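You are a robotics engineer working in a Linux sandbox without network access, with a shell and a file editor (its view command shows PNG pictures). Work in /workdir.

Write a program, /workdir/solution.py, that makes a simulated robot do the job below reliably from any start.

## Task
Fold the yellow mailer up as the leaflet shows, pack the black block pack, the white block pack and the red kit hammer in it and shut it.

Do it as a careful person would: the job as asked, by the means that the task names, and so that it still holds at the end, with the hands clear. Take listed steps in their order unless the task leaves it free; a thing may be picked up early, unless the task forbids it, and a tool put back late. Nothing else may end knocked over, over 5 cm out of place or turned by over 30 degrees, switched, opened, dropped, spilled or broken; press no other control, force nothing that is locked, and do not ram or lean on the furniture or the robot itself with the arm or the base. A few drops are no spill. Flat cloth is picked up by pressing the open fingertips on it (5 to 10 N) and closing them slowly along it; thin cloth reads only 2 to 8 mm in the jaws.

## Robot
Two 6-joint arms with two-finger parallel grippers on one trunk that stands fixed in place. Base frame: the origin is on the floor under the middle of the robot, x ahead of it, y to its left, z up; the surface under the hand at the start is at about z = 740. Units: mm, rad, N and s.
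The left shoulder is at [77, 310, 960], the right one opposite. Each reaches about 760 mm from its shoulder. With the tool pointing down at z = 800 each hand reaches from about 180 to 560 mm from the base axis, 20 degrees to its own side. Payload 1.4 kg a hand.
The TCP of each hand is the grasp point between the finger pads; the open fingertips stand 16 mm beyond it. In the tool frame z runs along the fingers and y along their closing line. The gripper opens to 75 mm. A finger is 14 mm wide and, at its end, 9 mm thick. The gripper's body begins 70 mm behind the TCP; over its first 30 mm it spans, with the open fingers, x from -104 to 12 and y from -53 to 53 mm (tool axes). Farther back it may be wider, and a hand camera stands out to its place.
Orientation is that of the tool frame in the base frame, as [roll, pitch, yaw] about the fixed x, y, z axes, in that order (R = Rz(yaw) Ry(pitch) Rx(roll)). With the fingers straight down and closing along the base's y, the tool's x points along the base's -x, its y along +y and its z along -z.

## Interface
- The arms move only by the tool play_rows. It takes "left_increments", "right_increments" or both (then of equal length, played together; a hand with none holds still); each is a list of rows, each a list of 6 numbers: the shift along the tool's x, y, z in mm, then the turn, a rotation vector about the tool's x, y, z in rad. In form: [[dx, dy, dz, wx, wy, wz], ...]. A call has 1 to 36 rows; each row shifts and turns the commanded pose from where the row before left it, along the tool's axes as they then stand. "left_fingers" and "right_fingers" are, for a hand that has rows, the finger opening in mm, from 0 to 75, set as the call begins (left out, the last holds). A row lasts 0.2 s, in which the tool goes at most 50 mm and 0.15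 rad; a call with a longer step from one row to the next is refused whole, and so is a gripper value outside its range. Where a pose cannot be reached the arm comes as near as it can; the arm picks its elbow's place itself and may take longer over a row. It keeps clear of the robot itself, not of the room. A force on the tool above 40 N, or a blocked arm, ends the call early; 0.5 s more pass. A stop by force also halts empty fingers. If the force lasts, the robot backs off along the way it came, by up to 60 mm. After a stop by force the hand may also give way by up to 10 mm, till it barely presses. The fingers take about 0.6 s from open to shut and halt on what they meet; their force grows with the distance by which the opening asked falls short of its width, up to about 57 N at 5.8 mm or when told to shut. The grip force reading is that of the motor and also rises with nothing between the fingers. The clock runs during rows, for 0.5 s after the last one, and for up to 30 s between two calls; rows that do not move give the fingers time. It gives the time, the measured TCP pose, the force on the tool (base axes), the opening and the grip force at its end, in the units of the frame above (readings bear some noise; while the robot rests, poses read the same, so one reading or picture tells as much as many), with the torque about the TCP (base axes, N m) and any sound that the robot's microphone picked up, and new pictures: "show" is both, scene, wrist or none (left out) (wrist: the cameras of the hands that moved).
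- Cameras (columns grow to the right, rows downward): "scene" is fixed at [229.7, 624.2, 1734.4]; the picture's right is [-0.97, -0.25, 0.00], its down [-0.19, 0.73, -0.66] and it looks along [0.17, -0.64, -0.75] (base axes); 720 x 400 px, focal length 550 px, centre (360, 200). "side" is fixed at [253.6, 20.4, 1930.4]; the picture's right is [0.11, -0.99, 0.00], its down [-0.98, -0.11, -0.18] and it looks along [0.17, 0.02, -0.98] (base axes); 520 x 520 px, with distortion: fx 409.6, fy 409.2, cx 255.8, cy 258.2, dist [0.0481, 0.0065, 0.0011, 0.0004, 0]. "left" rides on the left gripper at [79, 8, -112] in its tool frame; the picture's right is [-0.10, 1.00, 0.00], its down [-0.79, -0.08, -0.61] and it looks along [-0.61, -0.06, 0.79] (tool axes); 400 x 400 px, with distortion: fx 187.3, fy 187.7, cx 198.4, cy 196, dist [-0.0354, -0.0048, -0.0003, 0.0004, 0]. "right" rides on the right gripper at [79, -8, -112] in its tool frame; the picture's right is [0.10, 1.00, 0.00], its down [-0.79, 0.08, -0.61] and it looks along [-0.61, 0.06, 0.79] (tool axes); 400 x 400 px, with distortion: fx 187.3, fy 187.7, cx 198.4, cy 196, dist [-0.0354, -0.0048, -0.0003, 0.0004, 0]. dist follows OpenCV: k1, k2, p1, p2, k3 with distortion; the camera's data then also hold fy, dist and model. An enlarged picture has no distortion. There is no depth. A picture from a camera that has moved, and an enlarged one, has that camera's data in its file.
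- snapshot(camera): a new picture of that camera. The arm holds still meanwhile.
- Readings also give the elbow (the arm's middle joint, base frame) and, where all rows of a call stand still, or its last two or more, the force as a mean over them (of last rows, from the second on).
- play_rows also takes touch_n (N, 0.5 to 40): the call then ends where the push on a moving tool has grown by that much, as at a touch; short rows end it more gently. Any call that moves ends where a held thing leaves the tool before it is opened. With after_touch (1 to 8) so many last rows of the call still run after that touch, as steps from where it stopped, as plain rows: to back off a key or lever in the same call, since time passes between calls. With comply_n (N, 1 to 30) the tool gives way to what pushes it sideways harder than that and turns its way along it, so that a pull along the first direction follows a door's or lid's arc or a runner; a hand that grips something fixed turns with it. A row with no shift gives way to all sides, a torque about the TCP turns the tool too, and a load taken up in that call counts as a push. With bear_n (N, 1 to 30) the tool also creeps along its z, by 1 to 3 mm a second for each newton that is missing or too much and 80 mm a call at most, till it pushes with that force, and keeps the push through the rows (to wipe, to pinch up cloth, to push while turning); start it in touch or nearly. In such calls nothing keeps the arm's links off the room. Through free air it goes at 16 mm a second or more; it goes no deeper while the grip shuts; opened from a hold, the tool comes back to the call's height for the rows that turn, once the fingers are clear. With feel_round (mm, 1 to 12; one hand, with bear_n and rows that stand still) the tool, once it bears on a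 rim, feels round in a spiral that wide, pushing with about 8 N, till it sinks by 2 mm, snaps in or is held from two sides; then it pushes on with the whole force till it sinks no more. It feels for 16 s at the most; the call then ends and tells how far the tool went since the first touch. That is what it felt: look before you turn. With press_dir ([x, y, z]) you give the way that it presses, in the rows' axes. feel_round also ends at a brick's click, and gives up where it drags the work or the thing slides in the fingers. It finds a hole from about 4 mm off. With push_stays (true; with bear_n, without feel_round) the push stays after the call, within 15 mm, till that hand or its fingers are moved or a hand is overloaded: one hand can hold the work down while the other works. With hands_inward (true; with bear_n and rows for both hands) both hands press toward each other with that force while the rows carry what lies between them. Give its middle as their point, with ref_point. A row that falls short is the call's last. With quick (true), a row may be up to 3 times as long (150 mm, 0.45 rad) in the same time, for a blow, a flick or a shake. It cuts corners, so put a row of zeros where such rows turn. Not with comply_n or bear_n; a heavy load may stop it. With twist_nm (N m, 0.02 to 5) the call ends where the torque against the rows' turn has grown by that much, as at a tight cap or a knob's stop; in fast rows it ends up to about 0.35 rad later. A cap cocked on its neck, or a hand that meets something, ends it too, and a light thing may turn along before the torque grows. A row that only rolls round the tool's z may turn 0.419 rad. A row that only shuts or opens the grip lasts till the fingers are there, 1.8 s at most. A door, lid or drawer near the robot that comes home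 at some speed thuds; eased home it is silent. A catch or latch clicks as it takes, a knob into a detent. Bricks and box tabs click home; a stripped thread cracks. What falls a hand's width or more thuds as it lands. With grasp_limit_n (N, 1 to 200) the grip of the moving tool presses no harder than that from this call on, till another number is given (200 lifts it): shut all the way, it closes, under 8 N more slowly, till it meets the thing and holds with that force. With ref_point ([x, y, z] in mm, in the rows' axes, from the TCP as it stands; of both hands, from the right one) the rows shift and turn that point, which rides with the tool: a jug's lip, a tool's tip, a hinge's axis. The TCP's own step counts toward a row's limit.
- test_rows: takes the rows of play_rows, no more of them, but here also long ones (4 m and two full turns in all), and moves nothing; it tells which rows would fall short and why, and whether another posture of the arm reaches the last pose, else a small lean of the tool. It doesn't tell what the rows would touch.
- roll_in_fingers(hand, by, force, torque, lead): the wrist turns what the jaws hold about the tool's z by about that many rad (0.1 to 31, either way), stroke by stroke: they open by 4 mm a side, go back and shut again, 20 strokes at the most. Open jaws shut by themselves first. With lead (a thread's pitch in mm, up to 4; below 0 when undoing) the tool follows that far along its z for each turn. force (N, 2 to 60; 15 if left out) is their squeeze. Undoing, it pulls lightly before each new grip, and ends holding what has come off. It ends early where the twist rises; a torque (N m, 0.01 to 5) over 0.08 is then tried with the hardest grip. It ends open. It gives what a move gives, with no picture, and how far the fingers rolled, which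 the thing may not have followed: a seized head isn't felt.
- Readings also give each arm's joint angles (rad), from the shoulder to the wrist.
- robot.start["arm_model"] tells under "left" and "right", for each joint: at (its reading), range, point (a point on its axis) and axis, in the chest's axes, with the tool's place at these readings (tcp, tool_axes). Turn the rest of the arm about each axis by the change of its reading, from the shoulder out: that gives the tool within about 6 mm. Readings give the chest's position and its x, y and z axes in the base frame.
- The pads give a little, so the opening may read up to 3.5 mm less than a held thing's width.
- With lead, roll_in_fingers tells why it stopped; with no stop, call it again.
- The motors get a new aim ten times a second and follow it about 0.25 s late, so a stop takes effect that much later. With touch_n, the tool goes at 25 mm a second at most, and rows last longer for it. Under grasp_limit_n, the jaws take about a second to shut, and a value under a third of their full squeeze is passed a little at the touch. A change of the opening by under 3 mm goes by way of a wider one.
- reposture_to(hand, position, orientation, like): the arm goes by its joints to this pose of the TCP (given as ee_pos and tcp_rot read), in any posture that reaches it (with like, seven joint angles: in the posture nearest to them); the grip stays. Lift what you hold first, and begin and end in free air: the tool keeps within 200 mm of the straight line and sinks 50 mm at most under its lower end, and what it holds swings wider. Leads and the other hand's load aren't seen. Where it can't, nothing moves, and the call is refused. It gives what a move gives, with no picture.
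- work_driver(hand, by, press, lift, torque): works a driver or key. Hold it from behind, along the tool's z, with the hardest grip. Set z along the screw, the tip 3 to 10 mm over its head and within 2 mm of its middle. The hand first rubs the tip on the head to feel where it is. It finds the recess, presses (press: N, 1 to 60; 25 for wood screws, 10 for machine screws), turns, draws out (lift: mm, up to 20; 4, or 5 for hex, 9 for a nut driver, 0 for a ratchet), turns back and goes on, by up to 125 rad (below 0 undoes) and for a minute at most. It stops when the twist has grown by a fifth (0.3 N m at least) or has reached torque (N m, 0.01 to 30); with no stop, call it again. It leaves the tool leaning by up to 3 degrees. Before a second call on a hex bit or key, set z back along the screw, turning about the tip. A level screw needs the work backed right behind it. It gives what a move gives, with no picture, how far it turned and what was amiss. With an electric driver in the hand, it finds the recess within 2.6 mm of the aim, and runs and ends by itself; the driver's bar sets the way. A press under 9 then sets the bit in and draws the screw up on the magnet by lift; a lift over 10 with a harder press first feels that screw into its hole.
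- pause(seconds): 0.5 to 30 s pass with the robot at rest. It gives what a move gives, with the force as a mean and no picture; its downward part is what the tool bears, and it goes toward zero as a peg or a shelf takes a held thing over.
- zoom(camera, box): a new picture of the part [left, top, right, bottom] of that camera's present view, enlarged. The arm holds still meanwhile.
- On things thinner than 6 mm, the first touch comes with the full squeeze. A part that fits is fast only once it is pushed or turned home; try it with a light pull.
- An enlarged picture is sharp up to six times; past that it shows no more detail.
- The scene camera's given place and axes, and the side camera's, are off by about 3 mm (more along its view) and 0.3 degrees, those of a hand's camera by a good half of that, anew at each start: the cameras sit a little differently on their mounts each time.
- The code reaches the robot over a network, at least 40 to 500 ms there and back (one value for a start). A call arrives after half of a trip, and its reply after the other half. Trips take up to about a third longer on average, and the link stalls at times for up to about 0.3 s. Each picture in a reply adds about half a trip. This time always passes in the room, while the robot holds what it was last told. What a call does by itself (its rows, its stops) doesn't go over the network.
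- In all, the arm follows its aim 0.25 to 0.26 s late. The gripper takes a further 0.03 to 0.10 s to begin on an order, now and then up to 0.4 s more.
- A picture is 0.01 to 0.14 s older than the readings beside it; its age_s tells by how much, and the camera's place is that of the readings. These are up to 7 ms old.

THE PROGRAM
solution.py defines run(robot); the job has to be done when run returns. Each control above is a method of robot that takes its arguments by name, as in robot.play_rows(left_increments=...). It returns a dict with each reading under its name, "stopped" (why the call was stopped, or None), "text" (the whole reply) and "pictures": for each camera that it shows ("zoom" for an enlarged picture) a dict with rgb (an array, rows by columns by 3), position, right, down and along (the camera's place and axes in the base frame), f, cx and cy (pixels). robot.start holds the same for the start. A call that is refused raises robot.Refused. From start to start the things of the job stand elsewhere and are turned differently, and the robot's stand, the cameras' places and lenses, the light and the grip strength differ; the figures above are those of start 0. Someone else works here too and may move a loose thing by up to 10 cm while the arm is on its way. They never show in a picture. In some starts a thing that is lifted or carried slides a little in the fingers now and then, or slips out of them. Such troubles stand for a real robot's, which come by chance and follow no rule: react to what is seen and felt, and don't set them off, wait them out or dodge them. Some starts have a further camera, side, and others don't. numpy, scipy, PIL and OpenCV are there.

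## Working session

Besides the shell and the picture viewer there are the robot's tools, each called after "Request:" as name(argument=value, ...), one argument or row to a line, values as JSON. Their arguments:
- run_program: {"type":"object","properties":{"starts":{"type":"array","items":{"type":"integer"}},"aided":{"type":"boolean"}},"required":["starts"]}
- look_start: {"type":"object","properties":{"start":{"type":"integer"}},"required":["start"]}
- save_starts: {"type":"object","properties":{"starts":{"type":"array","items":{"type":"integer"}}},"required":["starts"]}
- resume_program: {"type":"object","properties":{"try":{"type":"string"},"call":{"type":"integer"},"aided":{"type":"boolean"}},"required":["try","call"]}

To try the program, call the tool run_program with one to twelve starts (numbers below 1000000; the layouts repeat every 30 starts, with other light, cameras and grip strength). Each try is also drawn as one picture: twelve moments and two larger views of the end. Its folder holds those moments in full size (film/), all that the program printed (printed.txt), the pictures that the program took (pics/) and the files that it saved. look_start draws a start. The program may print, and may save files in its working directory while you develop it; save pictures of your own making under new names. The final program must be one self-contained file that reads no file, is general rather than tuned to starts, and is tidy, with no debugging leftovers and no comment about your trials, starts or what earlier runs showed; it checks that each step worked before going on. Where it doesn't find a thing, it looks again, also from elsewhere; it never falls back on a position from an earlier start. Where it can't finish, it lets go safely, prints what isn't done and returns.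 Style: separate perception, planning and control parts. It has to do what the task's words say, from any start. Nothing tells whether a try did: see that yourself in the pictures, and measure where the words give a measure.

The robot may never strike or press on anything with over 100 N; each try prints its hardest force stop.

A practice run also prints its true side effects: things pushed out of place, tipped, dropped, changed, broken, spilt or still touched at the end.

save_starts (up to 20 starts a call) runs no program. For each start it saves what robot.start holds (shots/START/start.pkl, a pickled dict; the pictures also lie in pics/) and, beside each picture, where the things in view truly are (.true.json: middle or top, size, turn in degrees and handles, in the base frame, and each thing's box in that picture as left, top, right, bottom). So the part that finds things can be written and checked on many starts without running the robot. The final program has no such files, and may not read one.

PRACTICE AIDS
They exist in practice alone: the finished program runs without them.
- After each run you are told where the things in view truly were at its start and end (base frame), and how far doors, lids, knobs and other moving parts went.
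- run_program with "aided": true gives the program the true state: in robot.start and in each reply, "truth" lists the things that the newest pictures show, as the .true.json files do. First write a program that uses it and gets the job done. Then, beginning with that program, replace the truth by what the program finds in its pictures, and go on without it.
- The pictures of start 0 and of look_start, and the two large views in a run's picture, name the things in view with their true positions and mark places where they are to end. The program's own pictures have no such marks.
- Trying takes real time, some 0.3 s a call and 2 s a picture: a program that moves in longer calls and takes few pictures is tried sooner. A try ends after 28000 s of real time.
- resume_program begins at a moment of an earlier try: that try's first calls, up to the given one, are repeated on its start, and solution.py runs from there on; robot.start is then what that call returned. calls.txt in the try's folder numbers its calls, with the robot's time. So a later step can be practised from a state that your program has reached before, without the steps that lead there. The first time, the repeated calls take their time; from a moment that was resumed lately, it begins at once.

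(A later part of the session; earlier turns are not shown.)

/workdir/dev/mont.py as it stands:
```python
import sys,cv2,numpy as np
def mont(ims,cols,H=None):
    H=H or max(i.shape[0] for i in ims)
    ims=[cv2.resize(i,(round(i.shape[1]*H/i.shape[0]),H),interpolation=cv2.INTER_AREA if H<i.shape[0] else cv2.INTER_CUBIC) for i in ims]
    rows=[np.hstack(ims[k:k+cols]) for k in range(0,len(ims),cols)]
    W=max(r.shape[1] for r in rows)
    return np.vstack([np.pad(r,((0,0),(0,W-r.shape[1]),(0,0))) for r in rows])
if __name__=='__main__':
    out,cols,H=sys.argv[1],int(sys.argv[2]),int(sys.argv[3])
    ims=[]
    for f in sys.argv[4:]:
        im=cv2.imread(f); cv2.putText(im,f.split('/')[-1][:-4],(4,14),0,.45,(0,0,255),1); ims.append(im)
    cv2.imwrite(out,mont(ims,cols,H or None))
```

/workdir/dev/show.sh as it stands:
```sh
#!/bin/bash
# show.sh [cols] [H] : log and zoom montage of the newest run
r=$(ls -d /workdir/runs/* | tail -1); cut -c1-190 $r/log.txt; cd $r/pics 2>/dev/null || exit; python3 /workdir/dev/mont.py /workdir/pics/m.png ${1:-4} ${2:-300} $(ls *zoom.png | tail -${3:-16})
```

```bash
cd /workdir; dev/show.sh 5 230 20 | cut -c1-170
```

```text
  fit [100.  38. 180.  90.  45. 180.] 6
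137 push l [40 70 41] err [ 0 -6  3] 1deg f [ 0.2 -0.9 -1.4] w 0.0 | [401, -243, 741, -10, 0] lbe=136 rfe=84 fw=89 lfe=85 bw=69 rbe=81
138 back l [ 31 119  37] err [-2  0 -5] 1deg f [-0.2  0.8  1.2] w 0.0 | [401, -243, 741, -10, 0] lbe=89
141 pressed r [-68 -57  51] err [1 0 3] 0deg f [ 0.3  0.8 -2.7] w 2.2 | [401, -242, 741, -10, 0] lbe=81
143 released r [-71 -85  94] err [-3  1 -1] 1deg f [ 0.2 -0.4  0.4] w 50.5 | [401, -242, 741, -10, 0] 
  plan 1 right wing@down | 3 right wing@swing
146 down r [  45 -111   51] err [-2  0  2] 1deg f [ 0.8  0.1 -1.8] w 30.5 | [401, -242, 741, -10, 0] 
147 close r [  45 -112   51] err [-2 -1  2] 0deg f [ 0.8  0.3 -1.7] w 1.9 | [405, -240, 742, -12, 0] rbe=80
148 swing r [  29 -112   39] err [-1  0  0] 1deg f [  1.7   0.3 -11. ] w 1.9 | [409, -239, 742, -12, 0] rbe=78 bw=92
  fit [29. 28. -8.] 2
149 tipped r [  27 -123   43] err [1 0 7] 0deg f [ 7.4  2.7 -9.8] w 1.9 | [408, -241, 765, -11, 12] row=11 bw=90
152 under l [-12 228  17] err [-4  2  1] 0deg f [ 1.7 -2.2 -2. ] w 0.0 | [408, -241, 765, -11, 12] 
153 down r [  25 -117   39] err [-1 -1  1] 1deg f [  2.8   0.7 -12.4] w 1.9 | [409, -239, 746, -12, 2] liw=9 row=2 lwt=10 low=6
154 lift l [-10 136 123] err [-2 -6  8] 2deg f [ 0.7 -0.8 -1.2] w 0.0 | [408, -238, 745, -11, 2] 
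155 spread l [-11 115 105] err [-3 -5  5] 1deg f [ 0.9 -1.3 -1.7] w 58.3 | [408, -238, 745, -11, 2] lwt=34
156 roll l [-16  92  67] err [-8  1 -7] 1deg f [ 0.3 -0.5 -1. ] w 58.3 | [407, -238, 744, -11, 2] 
157 roll l [-18  94  45] err [-10   5 -13] 3deg f [ 0.2 -0.3 -1. ] w 52.4 | [407, -238, 744, -11, 2] 
158 roll l [-18  96  34] err [-10   5 -12] 3deg f [ 0.4 -0.2 -1.1] w 41.2 | [407, -238, 744, -11, 1] 
160 roll l [-17 101  26] err [ -9   6 -11] 2deg f [ 0.4 -0.1 -1.3] w 26.1 | [407, -238, 744, -11, 1] 
  plan 3 left outer@squeeze | 20 reach@squeeze
161 squeeze l [-13 104  23] err [-5  0 -6] 1deg f [0.2 0.3 1.1] w 2.1 | [409, -238, 742, -12, 0] lfe=90 lbe=88 fw=87
162 let go l [-11 103  25] err [-3 -1 -4] 0deg f [-0.   0.4  0.8] w 36.1 | [409, -238, 743, -12, 1] lfe=85 lbe=81
165 pressed r [  27 -117   41] err [1 0 3] 1deg f [ 2.6  0.4 -3.7] w 1.9 | [409, -238, 743, -12, 1] bw=91
167 released r [ -18 -126   89] err [3 0 0] 0deg f [-3.5 -0.6  4.2] w 29.9 | [409, -238, 741, -12, 0] 
  TRANSIT 7
{'front': 86.9, 'back': 83.2, 'lid': -0.4, 'left front ear': 85.4, 'left back ear': 81.1, 'left wing': 0.4, 'left outer': 0.2, 'left top': 34.2, 'left inner': -0.4, 'righ
```

View /workdir/pics/m.png

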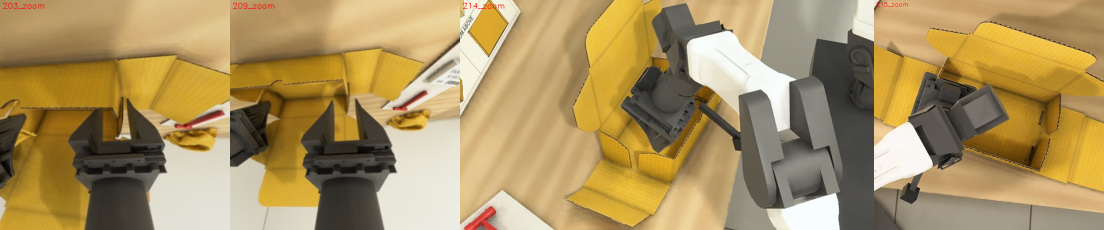

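```bash
cd /workdir; ls; ls dev; wc -l dev/p*.py dev/x_*.py
```

```text
dev
pics
runs
shots
solution.py
start0
__pycache__
base0.py
calib1.pkl
calib1.py
calib2.py
calib3.py
cam.py
geo.py
mk.sh
mont.py
p0_geometry.py
p1_card.py
p2_room.py
p3_moves.py
p4_arms.py
planx.py
show.sh
x_dev.py
x_exp.py
  262 dev/p0_geometry.py
   86 dev/p1_card.py
  104 dev/p2_room.py
  327 dev/p3_moves.py
  103 dev/p4_arms.py
   11 dev/planx.py
  134 dev/x_dev.py
  152 dev/x_exp.py
 1179 total
```

```bash
cd /workdir; cat dev/p0_geometry.py dev/p1_card.py
```

```text
from functools import lru_cache

import cv2
import numpy as np
from scipy.ndimage import map_coordinates
from scipy.optimize import least_squares
from scipy.spatial.distance import cdist
from scipy.spatial.transform import Rotation

# ---------------------------------------------------------------- geometry

HANDS = ("left", "right")
SIGN = {"left": 1, "right": -1}
DOWN = np.diag([-1.0, 1.0, -1.0])
UP = np.array([0.0, 0.0, 1.0])


def unit(v):
    v = np.asarray(v, float)
    return v / np.linalg.norm(v)


def turn(axis, degrees):
    """Rotation matrix about an axis."""
    return cv2.Rodrigues(unit(axis) * np.radians(degrees))[0]


def rot_x(degrees):
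    return turn((1, 0, 0), degrees)


def rot_y(degrees):
    return turn((0, 1, 0), degrees)


def rot_z(degrees):
    return turn((0, 0, 1), degrees)


def rotvec(matrix):
    return Rotation.from_matrix(matrix[:3, :3]).as_rotvec()


def frame(rotation=np.eye(3), origin=(0, 0, 0)):
    pose = np.eye(4)
    pose[:3, :3] = rotation
    pose[:3, 3] = origin
    return pose


def inverse(pose):
    return frame(pose[:3, :3].T, -pose[:3, :3].T @ pose[:3, 3])


def apply(pose, points):
    return np.asarray(points, float) @ pose[:3, :3].T + pose[:3, 3]


def hinge(point, axis, degrees):
    """Rigid turn about a line."""
    rotation = turn(axis, degrees)
    return frame(rotation, np.asarray(point, float) - rotation @ point)


def nudge(values):
    """Small pose change from a shift (mm) and a rotation vector (degrees)."""
    return frame(cv2.Rodrigues(np.radians(np.array(values[3:6], float)))[0], values[:3])


def blend(a, b, share):
    step = cv2.Rodrigues(rotvec(a[:3, :3].T @ b[:3, :3]) * share)[0]
    return frame(a[:3, :3] @ step, a[:3, 3] + share * (b[:3, 3] - a[:3, 3]))


def gap(a, b):
    """Distance (mm) and angle (degrees) between two poses."""
    cosine = (np.trace(a[:3, :3].T @ b[:3, :3]) - 1) / 2
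    return np.linalg.norm(a[:3, 3] - b[:3, 3]), np.degrees(np.arccos(np.clip(cosine, -1, 1)))


def wrench(force=(0, 0, 0), point=(0, 0, 0), moment=(0, 0, 0)):
    """A force (N) at a point and a moment (N mm), as force and moment about the origin."""
    return np.r_[force, np.cross(point, force) + moment].astype(float)


def move_wrench(pose, load):
    return wrench(pose[:3, :3] @ load[:3], pose[:3, 3], pose[:3, :3] @ load[3:])


def pointing(z, x):
    """The rotation whose z axis is `z` and whose x axis is nearest to `x`."""
    z = unit(z)
    y = unit(np.cross(z, x))
    return np.array([np.cross(y, z), y, z]).T


def heading(pose):
    return np.degrees(np.arctan2(pose[1, 0], pose[0, 0]))


def sin(degrees):
    return np.sin(np.radians(degrees))


def cos(degrees):
    return np.cos(np.radians(degrees))


def wrap(degrees):
    return (degrees + 180) % 360 - 180


# ---------------------------------------------------------------- arm model

JOINT_POINTS = np.array([[60, 0, -41], [80, 0, 0], [80, 0, 264], [325, 0, 324], [364.5, 0, 250], [325, 0, 214.7]])
JOINT_AXES = np.array([[0, 0, 1], [0, 1, 0], [0, 1, 0], [0, 1, 0], [1, 0, 0], [0, 0, 1]], float)
JOINT_TWISTS = np.array([frame(np.cross(np.eye(3), axis), np.cross(point, axis)) - np.diag([0, 0, 0, 1])
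                         for point, axis in zip(JOINT_POINTS, JOINT_AXES)])
JOINT_LOW = np.array([-148, -88, -88, -178, -88, -118.0])
JOINT_HIGH = np.array([148, 118, 85, -2, 88, 118.0])
JOINT_STIFFNESS = np.array([80, 80, 80, 10, 10, 10.0])
TIP = frame(origin=(0, 0, 16))
TIP_AT_REST = frame(DOWN, (281, 0, 83.7)) @ TIP


def read_joints(reply, hand):
    """Joint angles in degrees, counted alike for both arms from the model's rest posture."""
    angles = np.degrees(reply[hand + "_joint angles"])[[0, 1, 3, 4, 5, 6]] - [0, 0, 90, 90, 90, 0]
    return angles * [-SIGN[hand], 1, 1, 1, SIGN[hand], SIGN[hand]]


def read_tip(reply, hand):
    """Pose of the fingertips' middle as the motors give it."""
    rotation = Rotation.from_euler("xyz", reply[hand + "_tcp_rot"]).as_matrix()
    return frame(rotation, reply[hand + "_ee_pos"]) @ TIP


def link_frames(hand, joints):
    """The pose of each link, for one set of joint angles or many."""
    pose, frames = frame(origin=(0, 300 * SIGN[hand], 960)), []
    for twist, angle in zip(JOINT_TWISTS, np.radians(joints).T):
        angle = angle[..., None, None]
        pose = pose @ (np.eye(4) + np.sin(angle) * twist + (1 - np.cos(angle)) * twist @ twist)
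        frames.append(pose)
    return frames


def forward(hand, joints):
    return link_frames(hand, joints)[-1] @ TIP_AT_REST


def joint_torques(hand, joints, load):
    """What each motor bears (N m) for a load: force (N) and its moment about the base's origin (N mm)."""
    frames = link_frames(hand, joints)
    return np.array([f[:3, :3] @ axis @ (load[3:] - np.cross(apply(f, point), load[:3]))
                     for f, point, axis in zip(frames, JOINT_POINTS, JOINT_AXES)]) / 1000


def solve_joints(hand, tip):
    """Closed-form joint angles for one or many fingertip poses, and the reach (mm) that the arm has to spare."""
    wrist = tip[..., :3, :] @ (-44, 0, -182.3, 1) - (60, 300 * SIGN[hand], 960)
    base = np.arctan2(wrist[..., 1], wrist[..., 0])
    r = tip[..., :3, :3] @ DOWN
    c, s = np.cos(base)[..., None], np.sin(base)[..., None]
    ahead, aside = c * r[..., 0, :] + s * r[..., 1, :], c * r[..., 1, :] - s * r[..., 0, :]
    pitch = np.arctan2(ahead[..., 2], r[..., 2, 2])
    yaw = -np.arcsin(np.clip(aside[..., 2], -1, 1))
    roll = np.arctan2(aside[..., 0], aside[..., 1])
    out = np.hypot(wrist[..., 0], wrist[..., 1]) - 20 + 74 * np.sin(pitch)
    up = wrist[..., 2] + 74 * np.cos(pitch)
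    upper, lower, span = 264.0, np.hypot(245, 60), np.hypot(out, up)
    bend = np.arccos(np.clip((span ** 2 - upper ** 2 - lower ** 2) / (2 * upper * lower), -1, 1))
    shoulder = np.arctan2(out, up) - np.arctan2(lower * np.sin(bend), upper + lower * np.cos(bend))
    elbow = bend - np.arctan2(245, 60)
    joints = np.degrees(np.stack([base, shoulder, elbow, pitch - shoulder - elbow, yaw, roll], -1))
    return joints, upper + lower - span


def reach_margin(hand, tip):
    """Room left to the nearest joint limit (degrees) or to the stretched arm (mm)."""
    joints, spare = solve_joints(hand, tip)
    return np.minimum(spare, np.minimum(joints - JOINT_LOW, JOINT_HIGH - joints).min(-1))


class ArmErrors:
    """Where the fingertips truly are for given motor angles: joint offsets and a shift of the base."""

    def __init__(self, hand):
        self.hand = hand
        self.values = np.zeros(15)

    def true_tip(self, joints, values=None):
        values = self.values if values is None else values
        return frame(origin=values[6:9]) @ forward(self.hand, joints + values[:6])

    def true_camera(self, joints, mount, values=None):
        values = self.values if values is None else values
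        return self.true_tip(joints, values) @ nudge(values[9:15]) @ mount

    def motor_joints(self, tip, load):
        """The joint angles to command so that the soft arm truly comes to `tip` and there puts on `load`."""
        joints, _ = solve_joints(self.hand, frame(origin=-self.values[6:9]) @ tip)
        if load.any():
            joints = joints + np.degrees(joint_torques(self.hand, joints, load) / JOINT_STIFFNESS)
        return joints - self.values[:6]

    def fit(self, views):
        """views: (joints, camera mount on the hand, camera pose measured against the blank)."""
        prior = np.r_[np.full(6, 2.5), np.full(3, 10.0), np.full(3, 1.2), np.full(3, 0.2)]

        def residuals(values):
            rows = []
            for joints, mount, seen in views:
                error = inverse(self.true_camera(joints, mount, values) @ inverse(mount)) @ seen @ inverse(mount)
                rows += [*error[:3, 3], *(4 * np.degrees(rotvec(error)))]
            return np.r_[rows, values / prior]

        fit = least_squares(residuals, self.values, loss="soft_l1", f_scale=2.0)
        self.values = fit.x
        return np.linalg.norm(fit.fun[:-15].reshape(-1, 6)[:, :3], axis=1)


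def _chain(a, b, count, radius):
    return [(*p, radius) for p in np.linspace(a, b, count)]


ARM_BALLS = {
    1: np.array(_chain((80, 0, 40), (80, 0, 264), 5, 45)),
    2: np.array(_chain((110, 0, 315), (325, 0, 324), 7, 40)),
    3: np.array(_chain((365, 0, 250), (405, 0, 250), 2, 36) + [(365, 0, 295, 34)]),
}
BODY_BALLS = np.array(
    _chain((-44, 0, -112), (-44, 0, -190), 4, 32)
    + [(x, y, -85, 16) for x in (-88, -60, -32, -4) for y in (-32, 0, 32)]
    + _chain((10, 0, -135), (65, 0, -135), 4, 9) + [(88, 0, -134, 19), (-86, 0, -108, 20)])
FINGER_BALLS = np.array(
    [(-3, 4, -2, 4.5), (3, 4, -2, 4.5), (-13, 5, -13, 5), (2, 5, -13, 5), (-23, 6, -24, 6), (-10, 6, -24, 6),
     (2, 6, -24, 6), (-35, 9, -39, 9), (-17, 9, -39, 9), (0, 9, -39, 9), (-52, 12, -59, 12), (-28, 12, -58, 12),
     (-2, 12, -58, 12), (-72, 13, -71, 12), (-90, 13, -75, 12), (-45, 14, -76, 14), (-4, 14, -76, 14)], float)


def hand_balls(opening):
    """Spheres (x, y, z, radius) that cover a gripper, in the fingertips' frame."""
    finger = FINGER_BALLS + (0, opening / 2, 0, 0)
    return np.vstack([finger, finger * (1, -1, 1, 1), BODY_BALLS])


def moved_balls(pose, balls):
    middles = balls[..., :3] @ np.swapaxes(pose[..., :3, :3], -1, -2) + pose[..., None, :3, 3]
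    return np.concatenate([middles, np.broadcast_to(balls[..., 3:], (*middles.shape[:-1], 1))], -1)


def arm_balls(hand, joints, opening):
    """Spheres that cover an arm, the fingers' first, for one set of joint angles or many."""
    frames = link_frames(hand, joints)
    parts = [(frames[-1] @ TIP_AT_REST, hand_balls(opening))] + [(frames[i], b) for i, b in ARM_BALLS.items()]
    return np.concatenate([moved_balls(pose, balls) for pose, balls in parts], -2)


def ball_gap(a, b):
    a, b = a.reshape(-1, 4), b.reshape(-1, 4)
    return (cdist(a[:, :3], b[:, :3]) - a[:, None, 3] - b[None, :, 3]).min()


# ---------------------------------------------------------------- the mailer's shape
# Mailer frame: origin on the table under the floor's middle, x toward the lid, y to the left.

TABLE = 740.0
CARD = 2.8
SIDES = {"left": 1, "right": -1}


class Panel:
    """A flat piece of the blank. Its own frame sits on its crease: x points away from the crease, z is up."""

    def __init__(self, parent, crease, outward, outline):
        self.parent = parent
        along = np.array([*outward, 0.0])
        self.flat = frame(np.array([along, np.cross(UP, along), UP]).T, (*crease, CARD / 2))
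        corners = apply(inverse(self.flat), [(*p, CARD / 2) for p in outline])
        edges = np.roll(corners, -1, 0) - corners
        self.corners = corners if np.cross(corners, edges)[:, 2].sum() > 0 else corners[::-1]
        edges = np.roll(self.corners, -1, 0) - self.corners
        self.normals = np.cross(edges, UP) / np.linalg.norm(edges, axis=1)[:, None]
        self.offsets = (self.normals * self.corners).sum(1)
        self.length = self.corners[:, 0].max()
        self.stiffness = 0.0274 * np.ptp(self.corners[abs(self.corners[:, 0]) < 1, 1]) if parent else 0

    def distance(self, points):
        """Distance from the card's surface of points given in the panel's frame."""
        outside = np.maximum((points @ self.normals.T - self.offsets).max(-1), 0)
        return np.hypot(outside, np.maximum(abs(points[..., 2]) - CARD / 2, 0))


def _panels():
    def both(half):
        return half + [(u, -v) for u, v in half[::-1]]

    panels = {
        "floor": Panel(None, (0, 0), (1, 0), both([(-66.5, 108), (66.5, 108)])),
        "front": Panel("floor", (-66.5, 0), (-1, 0), both([(-66.5, 106), (-137.7, 106)])),
        "back": Panel("floor", (66.5, 0), (1, 0), both([(66.5, 105.5), (137.5, 105.5)])),
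        "lid": Panel("back", (137.5, 0), (1, 0), both([(137.5, 98), (267.3, 98)])),
        "tuck": Panel("lid", (267.3, 0), (1, 0),
                      both([(267.3, 92.7), (310, 92.7), (319, 91), (326, 86), (330.7, 79), (332.5, 70)])),
    }
    ear = [(135.5, 106), (133, 143), (119.5, 167.5), (74, 167.5), (69.7, 163.5), (69.7, 106)]
    wing = [(142, 98), (142, 104), (144.5, 113), (152.5, 128), (171, 145), (194.5, 159), (239, 159), (260, 98)]
    for side, s in SIDES.items():
        def add(name, parent, crease, outline):
            panels[f"{side} {name}"] = Panel(parent, (crease[0], s * crease[1]), (0, s), [(u, s * v) for u, v in outline])

        add("front ear", "front", (-66.5, 106), [(-u, v) for u, v in ear])
        add("back ear", "back", (66.5, 106), ear)
        add("wing", "lid", (137.5, 98), wing)
        add("outer", "floor", (0, 108), [(-68.2, 108), (-68.2, 180.2), (68.2, 180.2), (68.2, 108)])
        add("top", f"{side} outer", (0, 180.2), [(-64, 180.2), (-64, 186), (64, 186), (64, 180.2)])
        add("inner", f"{side} top", (0, 186), [(-64, 186), (-61, 255.3), (61, 255.3), (64, 186)])
    return panels


PANELS = _panels()


@lru_cache(4000)
def _crease_frames(angles):
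    frames = {}
    for (name, panel), angle in zip(PANELS.items(), angles):
        base = frames[panel.parent] @ inverse(PANELS[panel.parent].flat) if panel.parent else np.eye(4)
        c, s = cos(angle), sin(angle)
        frames[name] = base @ panel.flat @ frame([[c, 0, -s], [0, 1, 0], [s, 0, c]])
    return frames


def crease_frames(angles):
    """Every panel's frame in the mailer frame, for crease angles in degrees (flat where none is given)."""
    return _crease_frames(tuple(angles.get(name, 0) for name in PANELS))


def set_angle(most):
    """The angle that a crease keeps after it was folded this far."""
    return max(0.0, 0.557 * most - 7)


def crease_moment(name, angle, kept=0.0):
    """The moment (N mm) that holds a crease at this angle, if it has kept the angle `kept` so far."""
    elastic = max(12.6, 7 + 0.443 * abs(angle))
    return PANELS[name].stiffness * np.clip(angle - kept, -elastic, elastic)
```

```bash
cd /workdir; cat dev/p2_room.py dev/p4_arms.py
```

```text
# ---------------------------------------------------------------- planning: room for the arms

NO_LOAD = np.zeros(6)
FINGER_COUNT, HAND_COUNT = 2 * len(FINGER_BALLS), len(hand_balls(0))
PLATE_MIDDLE, PLATE_HALF = np.array([47, 0, 822]), np.array([123, 425, 43])


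class Way:
    """A pose of the fingertips, the load that the hand puts on there, and the creases' angles then."""

    def __init__(self, pose, load=NO_LOAD, angles=None):
        self.pose, self.load, self.angles = pose, load, angles


class Step:
    """One stretch of a hand's work, in the mailer's frame.

    `fingers` is the opening asked for and `width` the one expected; `touch` names what the fingers may meet."""

    def __init__(self, name, ways, fingers=None, width=None, grip=None, pace=10, touch=(), rows=1):
        self.name, self.ways, self.fingers, self.grip = name, ways, fingers, grip
        self.width = fingers if width is None else width
        self.pace, self.touch, self.rows, self.hold = pace, touch, rows, 0


def card_gap(balls, states, touch=()):
    """The least room (mm) between spheres in the mailer's frame and the card or the table, and what sets it.

    `balls` has one set of spheres for each of the card's `states`."""
    frames = [crease_frames(angles) for angles in states]
    gaps = {"table": balls[..., 2]}
    for name, panel in PANELS.items():
        poses = np.array([f[name] for f in frames])
        gaps[name] = panel.distance((balls[..., :3] - poses[:, None, :3, 3]) @ poses[:, :3, :3])
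    allowance = 11 * (np.arange(balls.shape[1]) < FINGER_COUNT)
    return min(((d - balls[..., 3] + allowance * (name in touch)).min(), name) for name, d in gaps.items())


def plate_gap(balls):
    outside = np.maximum(abs(balls[..., :3] - PLATE_MIDDLE) - PLATE_HALF, 0)
    return (np.linalg.norm(outside, axis=-1) - balls[..., 3]).min()


def margins(hand, place, angles, steps, others):
    """For each step and each kind of limit, the room that is left: (mm or degrees, what limits, step)."""
    found = []
    for step in steps:
        states = []
        for way in step.ways:
            angles = way.angles or angles
            states.append(angles)
        poses = place @ np.array([way.pose for way in step.ways])
        balls = arm_balls(hand, solve_joints(hand, poses)[0], step.width)
        gaps = [(reach_margin(hand, poses).min() - 2, "reach"), (plate_gap(balls[:, :HAND_COUNT]) - 10, "robot"),
                card_gap(moved_balls(inverse(place), balls), states, step.touch)]
        if len(others):
            gaps.append((ball_gap(balls, others) - 15, "other arm or things"))
        found += [(room, what, step.name) for room, what in gaps]
    return found


def swept(hand, place, steps):
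    """Spheres that cover all the room that an arm takes in these steps."""
    parts = []
    for step in steps:
        poses = place @ np.array([way.pose for way in step.ways[::-3]])
        parts.append(arm_balls(hand, solve_joints(hand, poses)[0], step.width).reshape(-1, 4))
    return np.vstack(parts)


def staying(steps, work):
    """These steps, and a last one in which the hand stays where it is while another's work moves the card."""
    states = [way.angles for step in work for way in step.ways if way.angles][::-2]
    last = steps[-1]
    return steps + [Step("stay", [Way(last.ways[-1].pose, angles=a) for a in states], None, last.width, touch=last.touch)]


def search(score, seeds, strides, enough, rounds=4):
    """Raise a score by changing one value at a time, from the best of some seeds, until it is enough."""
    best, values = max((score(*seed), tuple(seed)) for seed in seeds)
    strides = np.array(strides, float)
    for _ in range(rounds):
        for _ in range(6):
            before = best
            for change in np.diag(strides)[strides > 0]:
                for sign in (1, -1):
                    while best < enough:
                        tried = tuple(values + sign * change)
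                        result = score(*tried)
                        if result <= best + 0.01:
                            break
                        best, values = result, tried
            if best < before + 0.1:
                break
        strides /= 2
    return values, best


def soft_least(values, width=2.0):
    """A little under the least of the values; it rises when any of the lowest does."""
    values = np.array(values)
    return values.min() - width * np.log(np.exp((values.min() - values) / width).sum())


# ---------------------------------------------------------------- control

class Trouble(Exception):
    """A step did not go as planned."""


class Arms:
    """Moves the fingertips along true poses in the base frame, allowing for the arms' errors and softness."""

    def __init__(self, robot):
        self.robot = robot
        self.reply = robot.start
        self.errors = {hand: ArmErrors(hand) for hand in HANDS}
        self.command = {hand: read_tip(self.reply, hand) for hand in HANDS}
        self.load = {hand: NO_LOAD for hand in HANDS}

    def call(self, control, **arguments):
        reply = getattr(self.robot, control)(**arguments)
        if "time" in reply:
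            self.reply = reply
        return reply

    def joints(self, hand):
        return read_joints(self.reply, hand)

    def tip(self, hand):
        return self.errors[hand].true_tip(self.joints(hand))

    def width(self, hand):
        return self.reply[hand + "_width"]

    def balls(self, hand):
        return arm_balls(hand, self.joints(hand) + self.errors[hand].values[:6], self.width(hand))

    def aim(self, hand):
        """The true pose that the hand is told to hold, less the lead that makes its load."""
        joints = solve_joints(hand, self.command[hand])[0]
        bend = np.zeros(6)
        for _ in range(3):
            bend = np.degrees(joint_torques(hand, joints - bend + self.errors[hand].values[:6], self.load[hand])
                              / JOINT_STIFFNESS)
        return self.errors[hand].true_tip(joints - bend)

    def rows(self, hand, ways, pace, least):
        """Commanded poses, one for each row, through ways given in the base frame."""
        pose, load, poses = self.aim(hand), self.load[hand], []
        for way in ways:
            distance, angle = gap(pose, way.pose)
            count = int(np.ceil(max(distance / pace, angle / 6.5, np.linalg.norm(way.load[:3] - load[:3]) / 2, 0.1)))
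            for share in np.arange(1, count + 1) / count:
                joints = self.errors[hand].motor_joints(blend(pose, way.pose, share), load + share * (way.load - load))
                poses.append(forward(hand, joints))
            pose, load = way.pose, way.load
        self.load[hand] = load
        return poses + poses[-1:] * (least - len(poses))

    def follow(self, paths, pace=10, least=1, **options):
        """Play ways for one hand or both; raises Trouble where the robot stops."""
        self.send({hand: self.rows(hand, ways, pace, least) for hand, ways in paths.items()}, **options)

    def send(self, poses, **options):
        count = max(map(len, poses.values()))
        for first in range(0, count, 36):
            increments = {}
            for hand, row_poses in poses.items():
                rows = increments[hand + "_increments"] = []
                for index in range(first, min(first + 36, count)):
                    pose = row_poses[min(index, len(row_poses) - 1)]
                    change = TIP @ inverse(self.command[hand]) @ pose @ inverse(TIP)
                    rows.append([float(x) for x in (*change[:3, 3], *rotvec(change))])
                    self.command[hand] = pose
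            stopped = self.call("play_rows", **increments, **options)["stopped"]
            if stopped:
                for hand in poses:
                    self.command[hand], self.load[hand] = read_tip(self.reply, hand), NO_LOAD
                raise Trouble(stopped)

    def play(self, hand, place, step):
        """Carry out a step that is planned in the frame `place`."""
        options = {}
        if step.fingers is not None:
            options[hand + "_fingers"] = float(step.fingers)
        if step.grip:
            options["grasp_limit_n"] = step.grip
        ways = [Way(place @ way.pose, move_wrench(place, way.load)) for way in step.ways]
        self.follow({hand: ways}, step.pace, step.rows, **options)
        if step.hold:
            self.call("pause", seconds=step.hold)

    def glide(self, hand, stations, opening=None):
        """Go through free air by the joints, past stations given as true poses."""
        joints, poses = solve_joints(hand, self.command[hand])[0], []
        for station in stations:
            target = self.errors[hand].motor_joints(station, NO_LOAD)
            fine = [forward(hand, q) for q in np.linspace(joints, target, 9)]
            strides = np.array([gap(a, b) for a, b in zip(fine, fine[1:])]).max(0) * 8
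            count = int(np.ceil(max(strides[0] / 35, strides[1] / 7.5, 0.1)))
            poses += [forward(hand, q) for q in np.linspace(joints, target, count + 1)[1:]]
            joints = target
        self.load[hand] = NO_LOAD
        self.send({hand: poses}, **({} if opening is None else {hand + "_fingers": float(opening)}))
```

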